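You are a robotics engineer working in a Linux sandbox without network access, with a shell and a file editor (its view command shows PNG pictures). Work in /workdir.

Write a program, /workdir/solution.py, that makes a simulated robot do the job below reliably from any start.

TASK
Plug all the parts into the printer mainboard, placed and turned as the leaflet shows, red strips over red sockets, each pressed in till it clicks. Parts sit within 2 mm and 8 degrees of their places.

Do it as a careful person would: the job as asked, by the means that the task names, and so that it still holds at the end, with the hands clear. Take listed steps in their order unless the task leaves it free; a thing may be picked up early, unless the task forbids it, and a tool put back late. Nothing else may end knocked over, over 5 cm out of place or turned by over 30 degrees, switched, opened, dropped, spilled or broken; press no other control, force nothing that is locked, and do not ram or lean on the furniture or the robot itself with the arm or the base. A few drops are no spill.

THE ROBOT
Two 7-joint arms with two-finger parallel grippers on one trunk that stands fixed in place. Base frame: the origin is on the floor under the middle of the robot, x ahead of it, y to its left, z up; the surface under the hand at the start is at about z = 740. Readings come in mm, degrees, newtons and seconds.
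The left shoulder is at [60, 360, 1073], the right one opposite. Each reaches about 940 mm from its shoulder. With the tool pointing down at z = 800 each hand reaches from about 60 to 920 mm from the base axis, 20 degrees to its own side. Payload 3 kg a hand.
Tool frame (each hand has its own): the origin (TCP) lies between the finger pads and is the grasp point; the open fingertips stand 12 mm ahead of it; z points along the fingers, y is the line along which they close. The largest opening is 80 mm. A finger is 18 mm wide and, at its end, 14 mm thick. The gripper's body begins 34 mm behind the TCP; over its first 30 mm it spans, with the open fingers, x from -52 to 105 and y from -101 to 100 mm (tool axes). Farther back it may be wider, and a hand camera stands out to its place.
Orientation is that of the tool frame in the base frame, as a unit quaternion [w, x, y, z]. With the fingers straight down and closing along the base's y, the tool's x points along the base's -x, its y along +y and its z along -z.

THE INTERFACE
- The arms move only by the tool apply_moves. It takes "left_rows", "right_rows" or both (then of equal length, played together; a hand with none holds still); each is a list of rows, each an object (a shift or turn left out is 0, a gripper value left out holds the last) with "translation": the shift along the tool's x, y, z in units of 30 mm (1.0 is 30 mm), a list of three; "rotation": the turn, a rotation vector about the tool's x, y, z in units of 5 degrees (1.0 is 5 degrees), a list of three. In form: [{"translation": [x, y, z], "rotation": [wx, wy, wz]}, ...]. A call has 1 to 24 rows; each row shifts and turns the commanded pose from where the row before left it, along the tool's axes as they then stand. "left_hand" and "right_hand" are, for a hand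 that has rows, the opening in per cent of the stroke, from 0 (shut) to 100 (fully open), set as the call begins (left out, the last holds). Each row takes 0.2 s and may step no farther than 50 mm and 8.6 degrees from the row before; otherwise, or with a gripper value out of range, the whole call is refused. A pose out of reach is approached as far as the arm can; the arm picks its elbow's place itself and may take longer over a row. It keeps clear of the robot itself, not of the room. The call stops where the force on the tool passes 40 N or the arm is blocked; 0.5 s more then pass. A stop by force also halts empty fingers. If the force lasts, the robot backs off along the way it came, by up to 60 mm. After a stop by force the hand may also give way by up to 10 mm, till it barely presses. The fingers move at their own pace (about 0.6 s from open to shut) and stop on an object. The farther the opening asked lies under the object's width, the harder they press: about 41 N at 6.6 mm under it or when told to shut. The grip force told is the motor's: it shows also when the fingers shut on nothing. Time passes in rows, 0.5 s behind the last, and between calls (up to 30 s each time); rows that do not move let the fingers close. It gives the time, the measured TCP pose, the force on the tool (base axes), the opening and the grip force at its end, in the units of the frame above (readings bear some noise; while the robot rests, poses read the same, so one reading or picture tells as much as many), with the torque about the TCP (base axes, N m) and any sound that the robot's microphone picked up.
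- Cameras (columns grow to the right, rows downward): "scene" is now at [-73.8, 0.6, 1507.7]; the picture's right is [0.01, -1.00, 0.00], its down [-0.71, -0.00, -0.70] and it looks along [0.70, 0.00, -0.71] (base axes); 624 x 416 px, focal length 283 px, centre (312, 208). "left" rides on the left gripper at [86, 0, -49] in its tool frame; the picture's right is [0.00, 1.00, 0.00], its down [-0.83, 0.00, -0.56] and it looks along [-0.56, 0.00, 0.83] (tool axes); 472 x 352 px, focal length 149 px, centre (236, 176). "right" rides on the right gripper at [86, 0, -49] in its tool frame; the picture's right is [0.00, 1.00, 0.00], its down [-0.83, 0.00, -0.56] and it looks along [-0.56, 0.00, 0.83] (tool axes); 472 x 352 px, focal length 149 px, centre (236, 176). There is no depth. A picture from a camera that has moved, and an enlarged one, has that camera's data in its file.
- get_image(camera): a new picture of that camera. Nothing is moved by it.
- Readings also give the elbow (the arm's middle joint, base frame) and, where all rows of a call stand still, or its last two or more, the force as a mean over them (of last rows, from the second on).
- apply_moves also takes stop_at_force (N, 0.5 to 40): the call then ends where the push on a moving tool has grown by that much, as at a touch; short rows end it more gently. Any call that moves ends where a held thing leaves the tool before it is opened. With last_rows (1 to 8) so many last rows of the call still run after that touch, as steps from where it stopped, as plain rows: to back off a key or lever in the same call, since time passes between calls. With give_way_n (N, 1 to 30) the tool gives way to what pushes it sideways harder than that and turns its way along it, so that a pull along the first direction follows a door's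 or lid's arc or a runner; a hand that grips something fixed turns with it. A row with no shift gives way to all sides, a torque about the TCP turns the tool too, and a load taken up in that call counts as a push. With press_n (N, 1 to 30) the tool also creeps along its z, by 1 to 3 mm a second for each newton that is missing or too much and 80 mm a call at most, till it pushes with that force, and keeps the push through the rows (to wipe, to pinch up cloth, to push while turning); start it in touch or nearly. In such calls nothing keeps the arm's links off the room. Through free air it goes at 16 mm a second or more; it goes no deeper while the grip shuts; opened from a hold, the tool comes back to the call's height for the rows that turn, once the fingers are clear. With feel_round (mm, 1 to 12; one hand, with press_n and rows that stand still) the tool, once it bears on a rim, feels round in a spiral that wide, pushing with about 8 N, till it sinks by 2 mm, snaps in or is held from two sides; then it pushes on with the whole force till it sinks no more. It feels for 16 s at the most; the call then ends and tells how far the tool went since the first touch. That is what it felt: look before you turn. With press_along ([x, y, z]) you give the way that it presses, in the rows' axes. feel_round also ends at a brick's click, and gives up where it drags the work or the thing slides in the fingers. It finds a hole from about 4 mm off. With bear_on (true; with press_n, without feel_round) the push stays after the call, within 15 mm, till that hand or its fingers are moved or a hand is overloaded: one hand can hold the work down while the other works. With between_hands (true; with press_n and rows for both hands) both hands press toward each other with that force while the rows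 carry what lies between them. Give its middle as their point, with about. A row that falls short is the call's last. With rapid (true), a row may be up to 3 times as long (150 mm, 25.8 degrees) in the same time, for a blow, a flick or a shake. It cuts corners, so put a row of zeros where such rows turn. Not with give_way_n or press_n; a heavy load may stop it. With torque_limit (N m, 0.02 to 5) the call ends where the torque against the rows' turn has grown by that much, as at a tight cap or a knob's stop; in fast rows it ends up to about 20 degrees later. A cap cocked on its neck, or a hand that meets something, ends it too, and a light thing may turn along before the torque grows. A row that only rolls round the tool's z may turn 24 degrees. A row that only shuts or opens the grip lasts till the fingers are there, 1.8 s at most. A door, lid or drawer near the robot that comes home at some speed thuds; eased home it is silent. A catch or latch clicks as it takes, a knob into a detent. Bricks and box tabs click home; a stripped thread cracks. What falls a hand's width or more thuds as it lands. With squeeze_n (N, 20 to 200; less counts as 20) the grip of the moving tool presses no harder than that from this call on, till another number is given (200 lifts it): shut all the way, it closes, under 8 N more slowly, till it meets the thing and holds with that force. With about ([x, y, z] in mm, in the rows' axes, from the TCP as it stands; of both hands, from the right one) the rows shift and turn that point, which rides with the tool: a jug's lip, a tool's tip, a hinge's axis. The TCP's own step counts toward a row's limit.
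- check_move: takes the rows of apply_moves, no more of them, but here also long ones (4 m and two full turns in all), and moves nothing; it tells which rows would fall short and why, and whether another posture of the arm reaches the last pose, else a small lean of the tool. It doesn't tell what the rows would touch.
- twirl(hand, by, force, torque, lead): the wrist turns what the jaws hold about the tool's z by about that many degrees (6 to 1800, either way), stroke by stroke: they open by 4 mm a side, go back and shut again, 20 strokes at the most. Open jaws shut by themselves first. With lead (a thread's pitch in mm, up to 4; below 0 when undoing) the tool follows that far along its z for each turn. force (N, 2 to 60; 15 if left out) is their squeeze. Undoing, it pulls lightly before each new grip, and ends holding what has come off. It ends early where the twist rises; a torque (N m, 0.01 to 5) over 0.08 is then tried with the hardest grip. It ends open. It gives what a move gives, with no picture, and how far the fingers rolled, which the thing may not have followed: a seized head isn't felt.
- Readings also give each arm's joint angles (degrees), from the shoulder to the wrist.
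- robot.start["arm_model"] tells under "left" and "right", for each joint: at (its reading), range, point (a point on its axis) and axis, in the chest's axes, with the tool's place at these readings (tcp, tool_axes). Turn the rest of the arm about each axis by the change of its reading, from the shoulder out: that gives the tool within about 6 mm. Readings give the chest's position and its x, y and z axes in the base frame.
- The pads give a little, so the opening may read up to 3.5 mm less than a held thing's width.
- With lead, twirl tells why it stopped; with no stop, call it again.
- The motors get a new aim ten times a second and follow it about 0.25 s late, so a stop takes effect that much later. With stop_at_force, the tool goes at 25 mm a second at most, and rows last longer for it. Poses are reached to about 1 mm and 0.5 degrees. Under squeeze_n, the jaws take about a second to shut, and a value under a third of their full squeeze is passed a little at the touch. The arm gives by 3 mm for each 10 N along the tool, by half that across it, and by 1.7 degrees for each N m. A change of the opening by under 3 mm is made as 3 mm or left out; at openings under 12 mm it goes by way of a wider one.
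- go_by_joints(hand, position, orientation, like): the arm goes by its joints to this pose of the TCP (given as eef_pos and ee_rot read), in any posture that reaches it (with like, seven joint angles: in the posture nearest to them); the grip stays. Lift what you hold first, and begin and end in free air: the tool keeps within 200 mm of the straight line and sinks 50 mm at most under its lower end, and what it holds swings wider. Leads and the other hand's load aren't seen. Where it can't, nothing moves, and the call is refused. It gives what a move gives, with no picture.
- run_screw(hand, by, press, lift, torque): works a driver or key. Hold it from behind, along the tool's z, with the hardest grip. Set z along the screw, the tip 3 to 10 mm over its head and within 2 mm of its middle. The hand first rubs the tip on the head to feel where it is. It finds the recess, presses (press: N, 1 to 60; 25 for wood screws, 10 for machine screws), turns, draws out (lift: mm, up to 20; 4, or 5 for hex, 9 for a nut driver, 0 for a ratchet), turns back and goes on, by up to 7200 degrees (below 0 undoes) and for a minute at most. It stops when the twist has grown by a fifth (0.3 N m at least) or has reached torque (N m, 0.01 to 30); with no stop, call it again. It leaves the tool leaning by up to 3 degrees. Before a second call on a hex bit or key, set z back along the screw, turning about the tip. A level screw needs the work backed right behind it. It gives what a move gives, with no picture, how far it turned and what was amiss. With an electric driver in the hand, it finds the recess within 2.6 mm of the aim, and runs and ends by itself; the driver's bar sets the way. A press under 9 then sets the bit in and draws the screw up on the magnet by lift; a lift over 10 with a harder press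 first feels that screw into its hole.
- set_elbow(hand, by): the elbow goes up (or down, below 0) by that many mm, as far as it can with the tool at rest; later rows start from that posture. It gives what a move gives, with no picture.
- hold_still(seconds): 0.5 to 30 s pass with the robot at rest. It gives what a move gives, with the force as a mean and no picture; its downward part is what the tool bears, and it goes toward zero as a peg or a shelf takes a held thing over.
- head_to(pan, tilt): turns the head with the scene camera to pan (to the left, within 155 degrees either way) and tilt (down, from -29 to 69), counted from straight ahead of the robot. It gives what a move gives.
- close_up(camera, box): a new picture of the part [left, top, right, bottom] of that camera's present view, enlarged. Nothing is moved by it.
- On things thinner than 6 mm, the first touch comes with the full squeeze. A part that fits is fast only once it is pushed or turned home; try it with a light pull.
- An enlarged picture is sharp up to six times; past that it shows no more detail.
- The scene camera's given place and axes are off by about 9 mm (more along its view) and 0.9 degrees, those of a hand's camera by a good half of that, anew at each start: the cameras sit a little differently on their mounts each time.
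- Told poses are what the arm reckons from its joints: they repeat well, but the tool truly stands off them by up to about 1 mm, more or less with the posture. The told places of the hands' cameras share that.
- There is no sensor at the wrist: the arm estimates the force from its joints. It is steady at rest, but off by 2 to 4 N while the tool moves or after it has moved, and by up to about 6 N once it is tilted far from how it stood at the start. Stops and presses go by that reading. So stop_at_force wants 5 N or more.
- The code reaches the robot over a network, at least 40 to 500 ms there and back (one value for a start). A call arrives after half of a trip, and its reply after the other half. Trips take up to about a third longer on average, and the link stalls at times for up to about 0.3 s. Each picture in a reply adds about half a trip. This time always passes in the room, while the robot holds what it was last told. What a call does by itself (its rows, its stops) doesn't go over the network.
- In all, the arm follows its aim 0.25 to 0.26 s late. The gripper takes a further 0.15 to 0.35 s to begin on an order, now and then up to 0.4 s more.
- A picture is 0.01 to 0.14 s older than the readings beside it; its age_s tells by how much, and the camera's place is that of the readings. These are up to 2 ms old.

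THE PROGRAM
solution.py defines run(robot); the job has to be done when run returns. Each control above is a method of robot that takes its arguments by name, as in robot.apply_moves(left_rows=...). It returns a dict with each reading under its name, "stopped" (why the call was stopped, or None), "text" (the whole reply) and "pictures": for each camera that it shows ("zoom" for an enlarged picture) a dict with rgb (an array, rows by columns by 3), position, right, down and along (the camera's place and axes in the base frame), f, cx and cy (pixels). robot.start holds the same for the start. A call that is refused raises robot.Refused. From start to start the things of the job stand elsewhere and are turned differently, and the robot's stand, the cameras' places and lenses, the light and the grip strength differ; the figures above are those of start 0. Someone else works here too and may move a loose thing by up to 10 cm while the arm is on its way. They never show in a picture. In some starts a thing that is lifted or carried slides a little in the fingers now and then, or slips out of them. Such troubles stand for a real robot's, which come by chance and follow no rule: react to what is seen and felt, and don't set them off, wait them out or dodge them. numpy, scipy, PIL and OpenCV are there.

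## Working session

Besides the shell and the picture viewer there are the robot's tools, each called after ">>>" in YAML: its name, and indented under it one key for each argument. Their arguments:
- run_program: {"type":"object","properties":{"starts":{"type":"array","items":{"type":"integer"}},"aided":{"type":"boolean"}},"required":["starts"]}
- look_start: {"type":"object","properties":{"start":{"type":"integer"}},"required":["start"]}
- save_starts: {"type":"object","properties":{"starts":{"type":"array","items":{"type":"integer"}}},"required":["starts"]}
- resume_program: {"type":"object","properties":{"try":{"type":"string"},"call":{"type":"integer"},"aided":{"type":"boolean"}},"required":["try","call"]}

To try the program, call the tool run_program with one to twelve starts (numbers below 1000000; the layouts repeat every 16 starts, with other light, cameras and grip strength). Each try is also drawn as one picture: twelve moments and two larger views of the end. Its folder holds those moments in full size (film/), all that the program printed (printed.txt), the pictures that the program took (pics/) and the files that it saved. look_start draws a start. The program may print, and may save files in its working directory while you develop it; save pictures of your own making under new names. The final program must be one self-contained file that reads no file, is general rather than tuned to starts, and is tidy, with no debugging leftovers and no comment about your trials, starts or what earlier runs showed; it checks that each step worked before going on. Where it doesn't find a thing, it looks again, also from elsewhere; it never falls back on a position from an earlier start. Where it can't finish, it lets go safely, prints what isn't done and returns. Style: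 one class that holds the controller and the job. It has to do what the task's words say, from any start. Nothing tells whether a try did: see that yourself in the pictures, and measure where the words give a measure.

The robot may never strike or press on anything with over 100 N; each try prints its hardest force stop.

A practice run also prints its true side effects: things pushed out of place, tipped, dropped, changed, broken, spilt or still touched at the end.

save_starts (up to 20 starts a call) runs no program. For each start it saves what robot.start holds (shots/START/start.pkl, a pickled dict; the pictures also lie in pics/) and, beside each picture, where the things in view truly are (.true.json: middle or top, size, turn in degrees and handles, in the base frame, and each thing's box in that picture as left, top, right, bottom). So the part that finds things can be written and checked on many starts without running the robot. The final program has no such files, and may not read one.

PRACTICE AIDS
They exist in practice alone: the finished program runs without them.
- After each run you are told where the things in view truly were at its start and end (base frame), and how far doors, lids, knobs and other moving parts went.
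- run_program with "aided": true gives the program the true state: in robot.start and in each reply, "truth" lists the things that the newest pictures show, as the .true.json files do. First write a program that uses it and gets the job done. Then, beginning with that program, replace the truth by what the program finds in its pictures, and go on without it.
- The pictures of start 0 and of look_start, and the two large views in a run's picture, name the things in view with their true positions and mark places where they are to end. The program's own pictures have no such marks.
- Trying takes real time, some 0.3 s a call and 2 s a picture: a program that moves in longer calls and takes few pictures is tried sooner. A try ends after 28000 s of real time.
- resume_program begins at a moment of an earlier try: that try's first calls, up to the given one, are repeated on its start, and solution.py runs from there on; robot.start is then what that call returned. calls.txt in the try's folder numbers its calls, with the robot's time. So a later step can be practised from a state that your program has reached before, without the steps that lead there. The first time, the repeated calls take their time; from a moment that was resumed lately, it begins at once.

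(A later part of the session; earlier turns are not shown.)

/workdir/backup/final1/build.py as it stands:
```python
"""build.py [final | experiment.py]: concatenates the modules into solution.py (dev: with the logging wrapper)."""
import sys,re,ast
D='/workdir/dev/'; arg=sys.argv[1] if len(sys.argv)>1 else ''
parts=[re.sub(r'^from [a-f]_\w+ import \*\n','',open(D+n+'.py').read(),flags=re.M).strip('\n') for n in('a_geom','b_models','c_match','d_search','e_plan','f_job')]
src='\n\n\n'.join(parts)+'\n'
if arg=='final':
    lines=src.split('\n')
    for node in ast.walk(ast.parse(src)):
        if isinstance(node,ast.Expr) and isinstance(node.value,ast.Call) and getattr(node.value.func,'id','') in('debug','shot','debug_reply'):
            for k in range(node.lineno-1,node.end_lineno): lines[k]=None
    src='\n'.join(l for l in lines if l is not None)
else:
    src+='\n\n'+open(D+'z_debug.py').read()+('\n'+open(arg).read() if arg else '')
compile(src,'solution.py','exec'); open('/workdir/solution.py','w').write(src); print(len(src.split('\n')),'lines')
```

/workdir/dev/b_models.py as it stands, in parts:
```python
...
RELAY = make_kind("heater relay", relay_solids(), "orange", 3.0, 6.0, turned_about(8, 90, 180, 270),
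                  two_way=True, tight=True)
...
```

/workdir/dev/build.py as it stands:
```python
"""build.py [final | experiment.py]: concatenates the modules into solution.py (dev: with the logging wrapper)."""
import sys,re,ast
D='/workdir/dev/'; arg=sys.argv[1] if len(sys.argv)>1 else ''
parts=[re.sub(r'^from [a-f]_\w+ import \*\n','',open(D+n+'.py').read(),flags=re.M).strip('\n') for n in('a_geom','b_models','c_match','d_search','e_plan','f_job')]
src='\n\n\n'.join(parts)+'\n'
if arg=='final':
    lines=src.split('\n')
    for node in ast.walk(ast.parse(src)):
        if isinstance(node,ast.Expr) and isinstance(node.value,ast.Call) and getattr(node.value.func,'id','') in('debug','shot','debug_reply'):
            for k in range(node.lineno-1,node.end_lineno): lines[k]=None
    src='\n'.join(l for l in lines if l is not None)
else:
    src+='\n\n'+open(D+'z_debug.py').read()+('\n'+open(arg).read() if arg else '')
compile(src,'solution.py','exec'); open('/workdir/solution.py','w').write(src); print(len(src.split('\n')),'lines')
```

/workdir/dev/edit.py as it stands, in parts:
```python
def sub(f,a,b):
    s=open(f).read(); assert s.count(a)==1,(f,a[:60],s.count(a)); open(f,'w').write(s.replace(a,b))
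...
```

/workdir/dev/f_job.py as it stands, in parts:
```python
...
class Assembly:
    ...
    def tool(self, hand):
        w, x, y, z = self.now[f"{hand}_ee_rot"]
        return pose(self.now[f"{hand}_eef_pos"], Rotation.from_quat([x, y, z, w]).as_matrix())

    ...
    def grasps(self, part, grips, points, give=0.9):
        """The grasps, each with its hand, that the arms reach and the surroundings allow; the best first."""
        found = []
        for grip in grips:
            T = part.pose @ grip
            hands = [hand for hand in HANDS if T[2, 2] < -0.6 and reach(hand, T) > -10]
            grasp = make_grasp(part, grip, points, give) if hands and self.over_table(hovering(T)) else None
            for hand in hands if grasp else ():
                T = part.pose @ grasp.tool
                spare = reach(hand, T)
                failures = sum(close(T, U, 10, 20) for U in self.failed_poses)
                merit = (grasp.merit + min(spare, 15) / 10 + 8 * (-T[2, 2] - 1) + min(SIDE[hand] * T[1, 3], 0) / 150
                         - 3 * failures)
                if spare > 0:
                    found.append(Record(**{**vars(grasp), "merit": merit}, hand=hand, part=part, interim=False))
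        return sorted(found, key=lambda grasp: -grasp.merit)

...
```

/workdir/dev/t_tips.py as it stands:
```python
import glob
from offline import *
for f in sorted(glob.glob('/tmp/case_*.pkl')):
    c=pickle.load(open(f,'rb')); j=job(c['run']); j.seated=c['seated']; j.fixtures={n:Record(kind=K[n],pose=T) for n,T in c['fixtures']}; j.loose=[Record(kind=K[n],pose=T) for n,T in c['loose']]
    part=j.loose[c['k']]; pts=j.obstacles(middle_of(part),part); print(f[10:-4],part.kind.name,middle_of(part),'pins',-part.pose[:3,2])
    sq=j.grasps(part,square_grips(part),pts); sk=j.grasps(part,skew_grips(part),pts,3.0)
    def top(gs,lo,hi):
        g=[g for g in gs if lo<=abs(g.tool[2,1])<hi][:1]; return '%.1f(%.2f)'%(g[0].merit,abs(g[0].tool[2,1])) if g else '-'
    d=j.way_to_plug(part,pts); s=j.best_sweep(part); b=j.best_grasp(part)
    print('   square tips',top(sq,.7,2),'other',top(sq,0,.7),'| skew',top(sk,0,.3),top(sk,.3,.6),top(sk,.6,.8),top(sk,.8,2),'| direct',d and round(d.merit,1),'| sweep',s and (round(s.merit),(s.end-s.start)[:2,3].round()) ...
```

```bash
cd /workdir/dev; cat edit.py | head -30; PYTHONPATH=.:$PYTHONPATH python3 - <<'EOF'
from edit import *
sub('f_job.py', '''        """The grasps, each with its hand, that the arms reach and the surroundings allow; the best first."""
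''', '''        """The grasps, each with its hand, that the arms reach and the surroundings allow; the best first.

        Shutting along the relay's pins is a last resort, since a pad can wedge between them.
        """
''')
sub('f_job.py', '''                         - 3 * failures)
''', '''                         - 3 * failures - 6 * (part.kind is RELAY) * grasp.tool[2, 1] ** 2)
''')
EOF
diff f_job.py ../backup/final1/f_job.py 2>/dev/null || ls ../backup/final1; cd ..; python3 dev/build.py; cd dev; time python3 t_tips.py 2>&1 | head -40
```

```text
def sub(f,a,b):
    s=open(f).read(); assert s.count(a)==1,(f,a[:60],s.count(a)); open(f,'w').write(s.replace(a,b))
def method(f,name,new,indent='    '):
    """Replaces a whole def (method or function) by new text."""
    import ast
    s=open(f).read(); L=s.split('\n')
    n=[n for n in ast.walk(ast.parse(s)) if isinstance(n,ast.FunctionDef) and n.name==name and n.col_offset==len(indent)]; assert len(n)==1,name
    L[n[0].lineno-1:n[0].end_lineno+(not new)]=new.strip('\n').split('\n') if new else []; open(f,'w').write('\n'.join(L))
def func(f,name,new): method(f,name,new,'')
527,530c527
<         """The grasps, each with its hand, that the arms reach and the surroundings allow; the best first.
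< 
<         Shutting along the relay's pins is a last resort, since a pad can wedge between them.
<         """
---
>         """The grasps, each with its hand, that the arms reach and the surroundings allow; the best first."""
541c538
<                          - 3 * failures - 6 * (part.kind is RELAY) * grasp.tool[2, 1] ** 2)
---
>                          - 3 * failures)
a_geom.py
b_models.py
base.py
brief.py
build.py
c_match.py
d_search.py
e_plan.py
edit.py
elb.py
ends.py
evalplan.py
evalrec.py
exp_elbow.py
exp_empty.py
exp_side.py
f_job.py
fitboard.py
fitboard2.py
fitfinger.py
fitleaf.py
fitparts.py
fitrest.py
fittray.py
joints.py
mkexp.py
mont.py
offline.py
order.py
pics.py
replay.py
resume.py
shots.py
showrec.py
showtext.py
sits.py
solution.py
t_black.py
t_card.py
t_far.py
t_held.py
t_place.py
t_plan.py
t_rec.py
t_red.py
t_sw.py
t_term.py
t_tray.py
t_tray2.py
t_wedge.py
textset.py
tools.py
way.py
way2.py
z_debug.py
2118 lines
020_start92 stepper driver [872.27 -82.15 747.22] pins [ 0.92 -0.3   0.26]
   square tips 7.8(1.00) other - | skew - - - 7.9(0.94) | direct None | sweep None | chosen (np.float64(2.8), np.float64(1.0))
021_start97 stepper driver [721.71 102.62 747.22] pins [ 0.01 -0.97  0.26]
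   square tips 7.6(1.00) other - | skew 8.6(0.26) 11.2(0.49) 10.9(0.69) 11.2(0.84) | direct None | sweep None | chosen (np.float64(2.6), np.float64(1.0))
023_start107 heater relay [812.43  59.27 747.75] pins [0.29 0.96 0.  ]
   square tips 5.3(1.00) other 5.9(0.00) | skew - 8.6(0.52) 8.2(0.69) 6.7(0.85) | direct None | sweep (54, array([ 0., 72.])) | chosen (np.float64(3.6), np.float64(0.52))
025_start108 stepper driver [871.77 -81.85 747.22] pins [ 0.92 -0.28  0.26]
   square tips 7.8(1.00) other - | skew - - - 7.9(0.94) | direct None | sweep None | chosen (np.float64(2.8), np.float64(1.0))
025_start113 stepper driver [721.45 102.6  747.22] pins [ 0.01 -0.97  0.26]
   square tips 7.6(1.00) other - | skew 8.9(0.26) 11.3(0.49) 11.2(0.69) 11.2(0.93) | direct None | sweep None | chosen (np.float64(2.6), np.float64(1.0))
026_start116 heater relay [778.4   42.61 747.75] pins [ 0.53 -0.85  0.  ]
   square tips 5.3(1.00) other - | skew 9.4(0.23) 9.7(0.47) 8.2(0.69) 5.9(0.85) | direct None | sweep (46, array([-11.,  19.])) | chosen (4, np.float64(0.47))
026_start119 stepper driver [731.46 -11.31 747.22] pins [ 0.08 -0.96  0.26]
   square tips 8.6(1.00) other - | skew - 8.8(0.55) 10.3(0.74) 11.1(0.88) | direct None | sweep None | chosen (np.float64(3.6), np.float64(1.0))
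026_start120 stepper driver [791.93  11.65 747.22] pins [0.29 0.92 0.26]
   square tips 8.5(1.00) other - | skew - 6.6(0.45) 10.0(0.65) 9.8(0.82) | direct None | sweep (61, array([-36.,  62.])) | chosen (np.float64(3.5), np.float64(1.0))
real	0m25.779s
user	0m25.433s
sys	0m0.199s
```

>>> run_program:
  starts: [132,139,145,148,155,161]

```text
start 132: the program ran to its end; ended at 1268 s after 981 calls; force stops 0; side effects: none; picture: runs/030_start132/film.png
truly, at the start (base frame, mm): printer mainboard middle [629.0, 40.0, 752.0], turned -100.0 degrees; stepper driver middle [665.0, -106.0, 752.0], turned -113.0 degrees; stepper driver middle [713.0, -190.0, 757.0], turned 90.0 degrees; stepper driver middle [844.0, -265.0, 747.0], turned -128.0 degrees; stepper driver middle [677.0, -336.0, 747.0], turned -105.0 degrees; stepper driver middle [637.0, -190.0, 757.0], turned -90.0 degrees; wireless module middle [579.0, -280.0, 747.0], turned -175.0 degrees; heater relay middle [778.0, 43.0, 748.0], turned -58.0 degrees; memory card middle [635.0, 228.0, 760.0], turned -90.0 degrees; terminal block middle [504.0, 270.0, 746.0], turned -66.0 degrees; terminal block middle [860.0, 312.0, 746.0], turned 77.0 degrees; blade fuse middle [755.0, 131.0, 742.0], turned 33.0 degrees; blade fuse middle [677.0, 321.0, 756.0], turned -90.0 degrees; blade fuse middle [489.0, 175.0, 742.0], turned 148.0 degrees; driver tray middle [675.0, -190.0, 746.0], turned -90.0 degrees; fuse tray middle [675.0, 290.0, 748.0], turned -90.0 degrees
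truly, at the end (base frame, mm): printer mainboard middle [628.0, 41.0, 752.0], turned -100.0 degrees; stepper driver middle [654.0, -10.0, 766.0], turned -100.0 degrees; stepper driver middle [664.0, 47.0, 766.0], turned -100.0 degrees; stepper driver middle [649.0, -38.0, 766.0], turned -101.0 degrees; stepper driver middle [659.0, 19.0, 766.0], turned -100.0 degrees; stepper driver middle [669.0, 76.0, 766.0], turned -100.0 degrees; wireless module middle [591.0, -22.0, 762.0], turned -100.0 degrees; heater relay middle [623.0, 43.0, 765.0], turned -100.0 degrees; memory card middle [580.0, 19.0, 769.0], turned -100.0 degrees; terminal block middle [675.0, 108.0, 766.0], turned 80.0 degrees; terminal block middle [639.0, 115.0, 766.0], turned 80.0 degrees; blade fuse middle [596.0, 88.0, 764.0], turned 80.0 degrees; blade fuse middle [590.0, 55.0, 764.0], turned 81.0 degrees; fuse tray middle [675.0, 290.0, 748.0], turned -90.0 degrees; driver tray middle [675.0, -190.0, 746.0], turned -90.0 degrees
All parts are plugged in.

start 139: the program ran to its end; ended at 1863 s after 1257 calls; force stops 0; side effects: none; picture: runs/030_start139/film.png
truly, at the start (base frame, mm): printer mainboard middle [696.0, 76.0, 752.0], turned -87.0 degrees; stepper driver middle [540.0, 18.0, 747.0], turned 172.0 degrees; stepper driver middle [763.0, -140.0, 757.0], turned 90.0 degrees; stepper driver middle [790.0, -60.0, 751.0], turned 1.0 degrees; stepper driver middle [523.0, -178.0, 747.0], turned -143.0 degrees; stepper driver middle [687.0, -140.0, 757.0], turned -90.0 degrees; wireless module middle [804.0, -264.0, 747.0], turned 149.0 degrees; heater relay middle [813.0, 59.0, 748.0], turned 73.0 degrees; memory card middle [685.0, 278.0, 760.0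], turned -90.0 degrees; terminal block middle [597.0, 295.0, 746.0], turned 42.0 degrees; terminal block middle [564.0, 439.0, 746.0], turned -148.0 degrees; blade fuse middle [730.0, 223.0, 742.0], turned -25.0 degrees; fuse tray middle [725.0, 340.0, 748.0], turned -90.0 degrees; driver tray middle [725.0, -140.0, 746.0], turned -90.0 degrees
truly, at the end (base frame, mm): printer mainboard middle [696.0, 78.0, 752.0], turned -88.0 degrees; stepper driver middle [728.0, 122.0, 766.0], turned -87.0 degrees; stepper driver middle [732.0, 35.0, 766.0], turned -88.0 degrees; stepper driver middle [731.0, 64.0, 766.0], turned -88.0 degrees; stepper driver middle [729.0, 93.0, 766.0], turned -88.0 degrees; stepper driver middle [733.0, 6.0, 766.0], turned -87.0 degrees; wireless module middle [673.0, 9.0, 761.0], turned -87.0 degrees; heater relay middle [690.0, 80.0, 765.0], turned -87.0 degrees; memory card middle [653.0, 46.0, 768.0], turned -88.0 degrees; terminal block middle [691.0, 153.0, 766.0], turned -88.0 degrees; terminal block middle [727.0, 154.0, 766.0], turned -88.0 degrees; blade fuse middle [653.0, 151.0, 764.0], turned -89.0 degrees; fuse tray middle [725.0, 340.0, 748.0], turned -90.0 degrees
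All parts are plugged in.

start 145: the program ran to its end; ended at 1483 s after 1033 calls; force stops 0; side effects: none; picture: runs/030_start145/film.png
truly, at the start (base frame, mm): printer mainboard middle [600.0, 50.0, 752.0], turned -90.0 degrees; stepper driver middle [721.0, 103.0, 747.0], turned 90.0 degrees; stepper driver middle [663.0, -190.0, 757.0], turned 90.0 degrees; stepper driver middle [486.0, -58.0, 747.0], turned 129.0 degrees; stepper driver middle [712.0, -38.0, 747.0], turned 125.0 degrees; stepper driver middle [587.0, -190.0, 757.0], turned -90.0 degrees; wireless module middle [652.0, -365.0, 747.0], turned 40.0 degrees; heater relay middle [759.0, 357.0, 748.0], turned -156.0 degrees; memory card middle [585.0, 228.0, 760.0], turned -90.0 degrees; terminal block middle [735.0, 172.0, 746.0], turned -101.0 degrees; terminal block middle [721.0, 439.0, 746.0], turned -87.0 degrees; blade fuse middle [487.0, 158.0, 742.0], turned 174.0 degrees; blade fuse middle [627.0, 321.0, 756.0], turned -90.0 degrees; blade fuse middle [466.0, 477.0, 742.0], turned 3.0 degrees; driver tray middle [625.0, -190.0, 746.0], turned -90.0 degrees; fuse tray middle [625.0, 290.0, 748.0], turned -90.0 degrees
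truly, at the end (base frame, mm): printer mainboard middle [601.0, 49.0, 752.0], turned -90.0 degrees; stepper driver middle [635.0, -25.0, 766.0], turned -89.0 degrees; stepper driver middle [635.0, 62.0, 766.0], turned -90.0 degrees; stepper driver middle [635.0, 33.0, 766.0], turned -90.0 degrees; stepper driver middle [635.0, 4.0, 766.0], turned -90.0 degrees; stepper driver middle [635.0, 91.0, 766.0], turned -90.0 degrees; wireless module middle [575.0, -19.0, 761.0], turned -90.0 degrees; heater relay middle [595.0, 51.0, 765.0], turned 90.0 degrees; memory card middle [557.0, 19.0, 769.0], turned -90.0 degrees; terminal block middle [599.0, 124.0, 766.0], turned -90.0 degrees; terminal block middle [635.0, 124.0, 766.0], turned -90.0 degrees; blade fuse middle [561.0, 124.0, 764.0], turned 89.0 degrees; blade fuse middle [561.0, 56.0, 764.0], turned 90.0 degrees; fuse tray middle [625.0, 290.0, 748.0], turned -90.0 degrees; driver tray middle [625.0, -191.0, 746.0], turned -90.0 degrees
All parts are plugged in.

start 148: the program ran to its end; ended at 1378 s after 975 calls; force stops 0; side effects: none; picture: runs/030_start148/film.png
truly, at the start (base frame, mm): printer mainboard middle [629.0, 40.0, 752.0], turned -100.0 degrees; stepper driver middle [665.0, -106.0, 752.0], turned -113.0 degrees; stepper driver middle [713.0, -190.0, 757.0], turned 90.0 degrees; stepper driver middle [844.0, -265.0, 747.0], turned -128.0 degrees; stepper driver middle [677.0, -336.0, 747.0], turned -105.0 degrees; stepper driver middle [637.0, -190.0, 757.0], turned -90.0 degrees; wireless module middle [579.0, -280.0, 747.0], turned -175.0 degrees; heater relay middle [778.0, 43.0, 748.0], turned -58.0 degrees; memory card middle [635.0, 228.0, 760.0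], turned -90.0 degrees; terminal block middle [504.0, 270.0, 746.0], turned -66.0 degrees; terminal block middle [860.0, 312.0, 746.0], turned 77.0 degrees; blade fuse middle [755.0, 131.0, 742.0], turned 33.0 degrees; blade fuse middle [677.0, 321.0, 756.0], turned -90.0 degrees; blade fuse middle [489.0, 175.0, 742.0], turned 148.0 degrees; driver tray middle [675.0, -190.0, 746.0], turned -90.0 degrees; fuse tray middle [675.0, 290.0, 748.0], turned -90.0 degrees
truly, at the end (base frame, mm): printer mainboard middle [629.0, 38.0, 752.0], turned -100.0 degrees; stepper driver middle [655.0, -12.0, 766.0], turned -100.0 degrees; stepper driver middle [665.0, 45.0, 766.0], turned -100.0 degrees; stepper driver middle [650.0, -41.0, 766.0], turned -100.0 degrees; stepper driver middle [660.0, 16.0, 766.0], turned -100.0 degrees; stepper driver middle [669.0, 73.0, 766.0], turned -100.0 degrees; wireless module middle [592.0, -25.0, 761.0], turned -99.0 degrees; heater relay middle [623.0, 41.0, 765.0], turned -100.0 degrees; memory card middle [581.0, 16.0, 768.0], turned -100.0 degrees; terminal block middle [675.0, 106.0, 766.0], turned 80.0 degrees; terminal block middle [640.0, 112.0, 766.0], turned -100.0 degrees; blade fuse middle [591.0, 51.0, 764.0], turned 81.0 degrees; fuse tray middle [675.0, 290.0, 748.0], turned -90.0 degrees; driver tray middle [676.0, -190.0, 746.0], turned -90.0 degrees
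All parts are plugged in.

start 155: the program ran to its end; ended at 1930 s after 1342 calls; force stops 0; side effects: none; picture: runs/030_start155/film.png
truly, at the start (base frame, mm): printer mainboard middle [696.0, 76.0, 752.0], turned -87.0 degrees; stepper driver middle [540.0, 18.0, 747.0], turned 172.0 degrees; stepper driver middle [763.0, -140.0, 757.0], turned 90.0 degrees; stepper driver middle [790.0, -60.0, 751.0], turned 1.0 degrees; stepper driver middle [523.0, -178.0, 747.0], turned -143.0 degrees; stepper driver middle [687.0, -140.0, 757.0], turned -90.0 degrees; wireless module middle [804.0, -264.0, 747.0], turned 149.0 degrees; heater relay middle [813.0, 59.0, 748.0], turned 73.0 degrees; memory card middle [685.0, 278.0, 760.0], turned -90.0 degrees; terminal block middle [597.0, 295.0, 746.0], turned 42.0 degrees; terminal block middle [564.0, 439.0, 746.0], turned -148.0 degrees; blade fuse middle [730.0, 223.0, 742.0], turned -25.0 degrees; blade fuse middle [727.0, 371.0, 756.0], turned -90.0 degrees; blade fuse middle [821.0, 252.0, 742.0], turned 89.0 degrees; fuse tray middle [725.0, 340.0, 748.0], turned -90.0 degrees; driver tray middle [725.0, -140.0, 746.0], turned -90.0 degrees
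truly, at the end (base frame, mm): printer mainboard middle [695.0, 76.0, 752.0], turned -87.0 degrees; stepper driver middle [727.0, 120.0, 766.0], turned -87.0 degrees; stepper driver middle [732.0, 33.0, 766.0], turned -87.0 degrees; stepper driver middle [729.0, 91.0, 766.0], turned -87.0 degrees; stepper driver middle [730.0, 62.0, 766.0], turned -87.0 degrees; stepper driver middle [733.0, 4.0, 766.0], turned -87.0 degrees; wireless module middle [673.0, 7.0, 761.0], turned -87.0 degrees; heater relay middle [689.0, 78.0, 765.0], turned -87.0 degrees; memory card middle [653.0, 44.0, 768.0], turned -87.0 degrees; terminal block middle [690.0, 151.0, 766.0], turned -87.0 degrees; terminal block middle [726.0, 153.0, 766.0], turned 93.0 degrees; blade fuse middle [652.0, 149.0, 764.0], turned 94.0 degrees; blade fuse middle [653.0, 115.0, 764.0], turned 93.0 degrees; blade fuse middle [655.0, 81.0, 764.0], turned -87.0 degrees; fuse tray middle [725.0, 340.0, 748.0], turned -90.0 degrees
All parts are plugged in.

start 161: the program ran to its end; ended at 1502 s after 1046 calls; force stops 0; side effects: none; picture: runs/030_start161/film.png
truly, at the start (base frame, mm): printer mainboard middle [600.0, 50.0, 752.0], turned -90.0 degrees; stepper driver middle [721.0, 103.0, 747.0], turned 90.0 degrees; stepper driver middle [663.0, -190.0, 757.0], turned 90.0 degrees; stepper driver middle [486.0, -58.0, 747.0], turned 129.0 degrees; stepper driver middle [712.0, -38.0, 747.0], turned 125.0 degrees; stepper driver middle [587.0, -190.0, 757.0], turned -90.0 degrees; wireless module middle [652.0, -365.0, 747.0], turned 40.0 degrees; heater relay middle [759.0, 357.0, 748.0], turned -156.0 degrees; memory card middle [585.0, 228.0, 760.0], turned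 -90.0 degrees; terminal block middle [735.0, 172.0, 746.0], turned -101.0 degrees; terminal block middle [721.0, 439.0, 746.0], turned -87.0 degrees; blade fuse middle [487.0, 158.0, 742.0], turned 174.0 degrees; blade fuse middle [627.0, 321.0, 756.0], turned -90.0 degrees; blade fuse middle [466.0, 477.0, 742.0], turned 3.0 degrees; fuse tray middle [625.0, 290.0, 748.0], turned -90.0 degrees; driver tray middle [625.0, -190.0, 746.0], turned -90.0 degrees
truly, at the end (base frame, mm): printer mainboard middle [599.0, 49.0, 752.0], turned -91.0 degrees; stepper driver middle [633.0, -25.0, 766.0], turned -90.0 degrees; stepper driver middle [634.0, 62.0, 766.0], turned -91.0 degrees; stepper driver middle [633.0, 33.0, 766.0], turned -91.0 degrees; stepper driver middle [633.0, 4.0, 766.0], turned -91.0 degrees; stepper driver middle [634.0, 91.0, 766.0], turned -91.0 degrees; wireless module middle [573.0, -19.0, 761.0], turned -90.0 degrees; heater relay middle [594.0, 51.0, 765.0], turned 89.0 degrees; memory card middle [555.0, 19.0, 769.0], turned -91.0 degrees; terminal block middle [598.0, 124.0, 766.0], turned -90.0 degrees; terminal block middle [634.0, 124.0, 766.0], turned -90.0 degrees; blade fuse middle [560.0, 124.0, 764.0], turned 89.0 degrees; blade fuse middle [559.0, 56.0, 764.0], turned -89.0 degrees; fuse tray middle [625.0, 290.0, 748.0], turned -90.0 degrees; driver tray middle [626.0, -190.0, 746.0], turned -90.0 degrees
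All parts are plugged in.
```

```bash
cd /workdir; cat dev/odd.sh; bash dev/odd.sh 030 2>&1 | cut -c1-200 | head -90
```

```text
#!/bin/bash
# odd.sh RUNPREFIX: only the lines of the condensed log that aren't plain successes
for d in /workdir/runs/$1_start*; do echo "=== ${d##*start}"; python3 /workdir/dev/brief.py $d | cut -c1-170 | grep -v -E '^$|^[0-9]+/[0-9]+s [a-z]+ +\[[^]]*\] (left|right) [0-9. ]+((pass )?plug \(T [-0-9.]+\) OK\[[^]]*\]|put) *$' | head -${2:-14}; done
=== 132
 478 !! advance Run a move was stopped: stopped in row 14 (left hand): the held thing left the too 
=== 139
 517 !! advance Run a move was stopped: stopped in row 23 (right hand): the held thing left the to 
667/986s termi [479 50 746] right 11.18 pass 
 683 !! advance Run a move was stopped: stopped in row 7 (right hand): the held thing left the too 
1070/1591s red [821 252 742] left 7.70 26 pass 
 1083 !! advance Run a move was stopped: stopped in row 13 (left hand): the held thing left the too 
=== 145
=== 148
107/188s stepp [ 636 -189 757] right 16.00 plug (F 5.02) OFFSET (T -0.67) OK[] 
=== 155
272/377s stepp [ 523 -178 747] right 11.20 pass 
 288 !! advance Run a move was stopped: stopped in row 5 (right hand): the held thing left the too 
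535/765s wirel [ 804 -264 746] right 11.93 plug 
 548 !! advance Run a move was stopped: stopped in row 9 (right hand): the held thing left the too 
858/1253s termi [514 47 746] right 11.17 pass 
 872 !! advance Run a move was stopped: stopped in row 5 (right hand): the held thing left the too 
895/1327s termi [483 49 746] right 11.17 pass 
 912 !! advance Run a move was stopped: stopped in row 6 (right hand): the held thing left the too 
=== 161
374/551s stepp [404 -52 747] right 11.50 pass 
 388 !! advance Run a move was stopped: stopped in row 10 (right hand): the held thing left the to 
```

```bash
cd /workdir; for s in 132 139 145 148 155 161; do echo == $s; grep -n -A4 "PICK heater relay" runs/030_start$s/debug.txt | grep -v "again\|approached\|elbow" | cut -c1-220 | head -12;  grep -A9 "PICK heater relay" runs/030_start$s/debug.txt | grep "gripped\|in hand" | cut -c1-200 | head -8; done; cat dev/ends2.py | head -30
```

```text
== 132
300:[463 603] PICK heater relay [777.92  43.19 747.75] left 4 32.82 [-11.64   0.49   8.57] [ 0.96 -0.13 -0.24] [ 0.24 -0.14 -0.96]
304-[474 625] gripped 23.80 24.82 38.60 [-0.3 -1.2 -0.7]
--
327:[502 683] PICK heater relay [429.64  20.04 750.06] left 11.42 23.50 [-0.   -3.96 -1.48] [0.   0.99 0.14] [-0.11  0.09 -0.99]
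331-[513 702] gripped 15.40 15.50 38.60 [ 0.4 -1.4 -0.8]
[474 625] gripped 23.80 24.82 38.60 [-0.3 -1.2 -0.7]
[477 628] in hand 1 heater relay 0.61 23.80 [-0.01  1.34 -0.02] [-7.46 -0.26 27.09] along -0.02
[513 702] gripped 15.40 15.50 38.60 [ 0.4 -1.4 -0.8]
[516 705] in hand 1 heater relay 0.70 15.40 [-0.01 -0.01 -0.14] [ 0.14 -0.1   0.03] along -0.05
[518 711] in hand 1 heater relay 0.67 15.40 [ 0.38  0.03 -0.15] [0.07 0.19 0.05] along -0.41
== 139
306:[501 710] PICK heater relay [828.21   1.23 747.75] right 0.54 32.68 [-6.75 -6.61 15.64] [ 0.96  0.18 -0.21] [ 0.24  0.14 -0.96]
310-[513 728] gripped 24.10 24.68 42.90 [-1.3  0.   3.1]
--
334:[573 841] PICK heater relay [ 537.93 -101.94  747.75] left 10.57 28.08 [ 6.75  0.02 -3.69] [-0.96  0.    0.28] [ 0.06 -0.27 -0.96]
338-[584 862] gripped 19.00 20.08 42.90 [ 0.  -1.2 -0.1]
[513 728] gripped 24.10 24.68 42.90 [-1.3  0.   3.1]
[516 732] in hand 1 heater relay 0.73 24.10 [ 0.04  1.94 -0.03] [-11.81   0.02 -39.43] along -0.14
[584 862] gripped 19.00 20.08 42.90 [ 0.  -1.2 -0.1]
[587 866] in hand 1 heater relay 0.58 19.00 [ 0.92  0.03 -0.61] [0.16 0.14 0.17] along -1.10
[590 871] in hand 1 heater relay 0.70 19.00 [ 3.28 -0.09  1.54] [-0.31  3.61  0.25] along -1.88
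== 145
320:[514 767] PICK heater relay [758.2  355.81 747.75] left 4 28.08 [15.96  0.02  3.34] [-0.81  0.    0.59] [ 0.53  0.24 -0.81]
--
335:[543 826] PICK heater relay [394.13  49.48 747.75] left 11.19 28.08 [ 6.75  0.02 -3.69] [-0.96  0.    0.28] [-0.28 -0.   -0.96]
339-[555 847] gripped 19.20 20.08 27.90 [ 0.7 -1.2 -1.1]
[526 790] gripped 19.20 20.08 27.80 [ 1.5  1.2 -1.6]
[529 794] in hand 1 heater relay 0.81 19.20 [-0.6   0.01  0.41] [-0.05  0.25 -0.17] along 0.72
[555 847] gripped 19.20 20.08 27.90 [ 0.7 -1.2 -1.1]
[558 850] in hand 1 heater relay 0.63 19.20 [ 0.2  -0.08 -0.1 ] [ 0.1  -0.19 -0.03] along -0.22
[561 857] in hand 1 heater relay 0.65 19.20 [ 0.18 -0.12 -0.08] [ 0.14 -0.07  0.26] along -0.20
== 148
320:[487 700] PICK heater relay [777.55  43.08 747.75] left 4 32.87 [-11.62   0.51   8.56] [ 0.96 -0.13 -0.24] [ 0.24 -0.14 -0.96]
324-[498 723] gripped 23.80 24.87 44.10 [-1.1 -0.3  0.5]
--
334:[516 760] PICK heater relay [434.66  49.15 747.75] left 11.07 28.08 [-4.75  0.02  0.1 ] [1. 0. 0.] [ 0.  0. -1.]
338-[526 778] gripped 19.20 20.08 43.50 [1.1 0.5 1. ]
[498 723] gripped 23.80 24.87 44.10 [-1.1 -0.3  0.5]
[501 727] in hand 1 heater relay 0.63 23.80 [ 0.25  1.39 -0.13] [-7.67 -0.08 27.2 ] along -0.26
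[526 778] gripped 19.20 20.08 43.50 [1.1 0.5 1. ]
[529 782] in hand 1 heater relay 0.67 19.20 [-0.27  0.03  0.08] [ 0.02 -0.1   0.25] along 0.27
[532 788] in hand 1 heater relay 0.73 19.20 [-0.05 -0.04  0.08] [ 0.06 -0.01 -0.09] along 0.08
== 155
360:[616 892] PICK heater relay [813.16  58.52 747.75] right 1.68 28.09 [-13.96   0.01  20.13] [ 0.81  0.   -0.59] [ 0.17  0.56 -0.81]
364-[628 915] gripped 18.60 20.06 42.10 [-2.5 -1.1  1.3]
--
375:[650 963] PICK heater relay [513.81 -44.1  747.75] right 11.19 28.08 [ 6.75  0.02 -3.69] [-0.96  0.    0.28] [ 0.14  0.24 -0.96]
379-[660 977] gripped 19.00 20.08 41.40 [-0.6  0.7  1.2]
[628 915] gripped 18.60 20.06 42.10 [-2.5 -1.1  1.3]
[631 919] in hand 1 heater relay 0.52 18.60 [-0.79  0.02  0.63] [ 0.08 -0.46  0.14] along 1.01
[660 977] gripped 19.00 20.08 41.40 [-0.6  0.7  1.2]
[663 980] in hand 1 heater relay 0.61 19.00 [ 1.04 -0.15 -0.61] [ 0.16  0.06 -0.12] along -1.20
[666 985] in hand 1 heater relay 0.61 19.00 [ 0.65  0.07 -0.42] [-0.07 -0.16 -0.29] along -0.78
== 161
349:[554 838] PICK heater relay [758.   356.47 747.75] left 4.91 28.08 [15.94  0.02 -9.33] [-0.96  0.    0.28] [ 0.25  0.11 -0.96]
353-[566 859] gripped 18.70 20.08 31.90 [-0.2  0.1  0.3]
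[566 859] gripped 18.70 20.08 31.90 [-0.2  0.1  0.3]
[569 863] in hand 1 heater relay 0.58 18.70 [ 0.45 -0.05 -0.3 ] [ 0.02 -0.24  0.08] along -0.54
[571 868] in hand 1 heater relay 0.62 18.70 [ 0.25 -0.03 -0.18] [ 0.05 -0.04  0.23] along -0.31
"""ends2.py RUNPREFIX: for final builds; last whole-board picture of each start -> /tmp/m.png, and the calls at which the job looked at the table anew."""
import sys,glob,json,os; from tools import *
def pics(d):
    return sorted((int(os.path.basename(f).split('_')[0]),f[:-5],json.load(open(f))) for f in glob.glob(d+'/pics/*_zoom.json'))
if __name__=='__main__':
    ims=[]
    for d in sorted(glob.glob('/workdir/runs/%s_start*'%sys.argv[1])):
        P=pics(d); n,f,_=[p for p in P if 250<p[2]['f']<315][-1]
        im=np.ascontiguousarray(cv2.imread(f+'.png')[::-1,::-1])[30:330,36:436].copy(); cv2.putText(im,d.split('start')[-1],(3,16),0,.6,(255,0,255),2); ims.append(im)
        print(d[-12:],'board at',n,'of',P[-1][0],'overviews',[b[0] for a,b in zip(P,P[1:]) if b[0]==a[0]+1 and min(a[2]['position'][2],b[2]['position'][2])>1085])
    montage(ims,4,'/tmp/m.png')
```

```bash
cd /workdir/dev; python3 ends2.py 030 | cut -c1-160; python3 brief.py ../runs/030_start139 | cut -c1-170 | sed -n 8,24p
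```

```text
030_start132 board at 1010 of 1039 overviews [6, 530]
030_start139 board at 1293 of 1322 overviews [6, 572, 743, 1152]
030_start145 board at 1066 of 1095 overviews [6]
030_start148 board at 1007 of 1036 overviews []
030_start155 board at 1380 of 1409 overviews [6, 333, 604, 937, 980]
030_start161 board at 1079 of 1108 overviews [6, 438]
501/710s heate [828 1 747] right 0.54 3 put 
 517 !! advance Run a move was stopped: stopped in row 23 (right hand): the held thing left the to 
573/841s heate [ 537 -101 747] left 10.57 2 pass plug (T 0.30) OK[] 
637/929s termi [564 439 746] left 4 32.09 put 
667/986s termi [479 50 746] right 11.18 pass 
 683 !! advance Run a move was stopped: stopped in row 7 (right hand): the held thing left the too 
736/1108s termi [371 116 750] right 10.75 pass plug (T -0.15) OK[] 
812/1211s termi [597 295 746] left 4 28.42 put 
844/1268s termi [478 48 746] right 11.16 pass plug (T -0.26) OK[] 
916/1367s yello [730 223 742] left 4 27.33 put 
948/1429s yello [475 52 742] right 8.11 2 pass plug (T -0.17) OK[] 
1020/1526s blue [727. 371 755] left 16.00 1 plug (T -0.24) OK[] 
1070/1591s red [821 252 742] left 7.70 26 pass 
 1083 !! advance Run a move was stopped: stopped in row 13 (left hand): the held thing left the too 
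1107/1671s red [587 14 742] left 8.42 26 pass plug (T 0.12) OK[] 
1174/1764s memor [684 278 759] left 16.00 1 plug (T -0.60) OK[]
```

View /tmp/m.png

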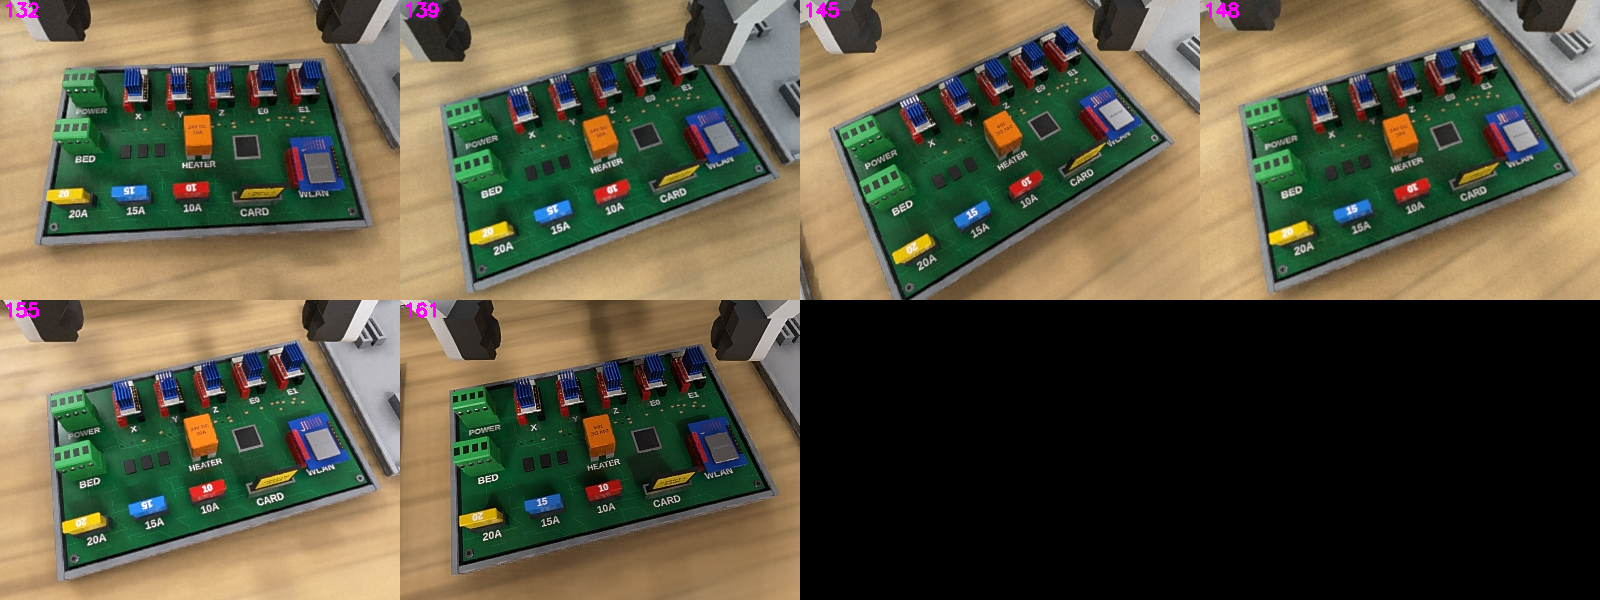

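```bash
cd /workdir; ls runs/030_start148/shots 2>/dev/null | grep -i leaf | head; ls runs/030_start148 | head -20
```

```text
calls.txt
debug.txt
film
film.png
log.pkl
pics
printed.txt
shots
solution.py
state.pkl
```

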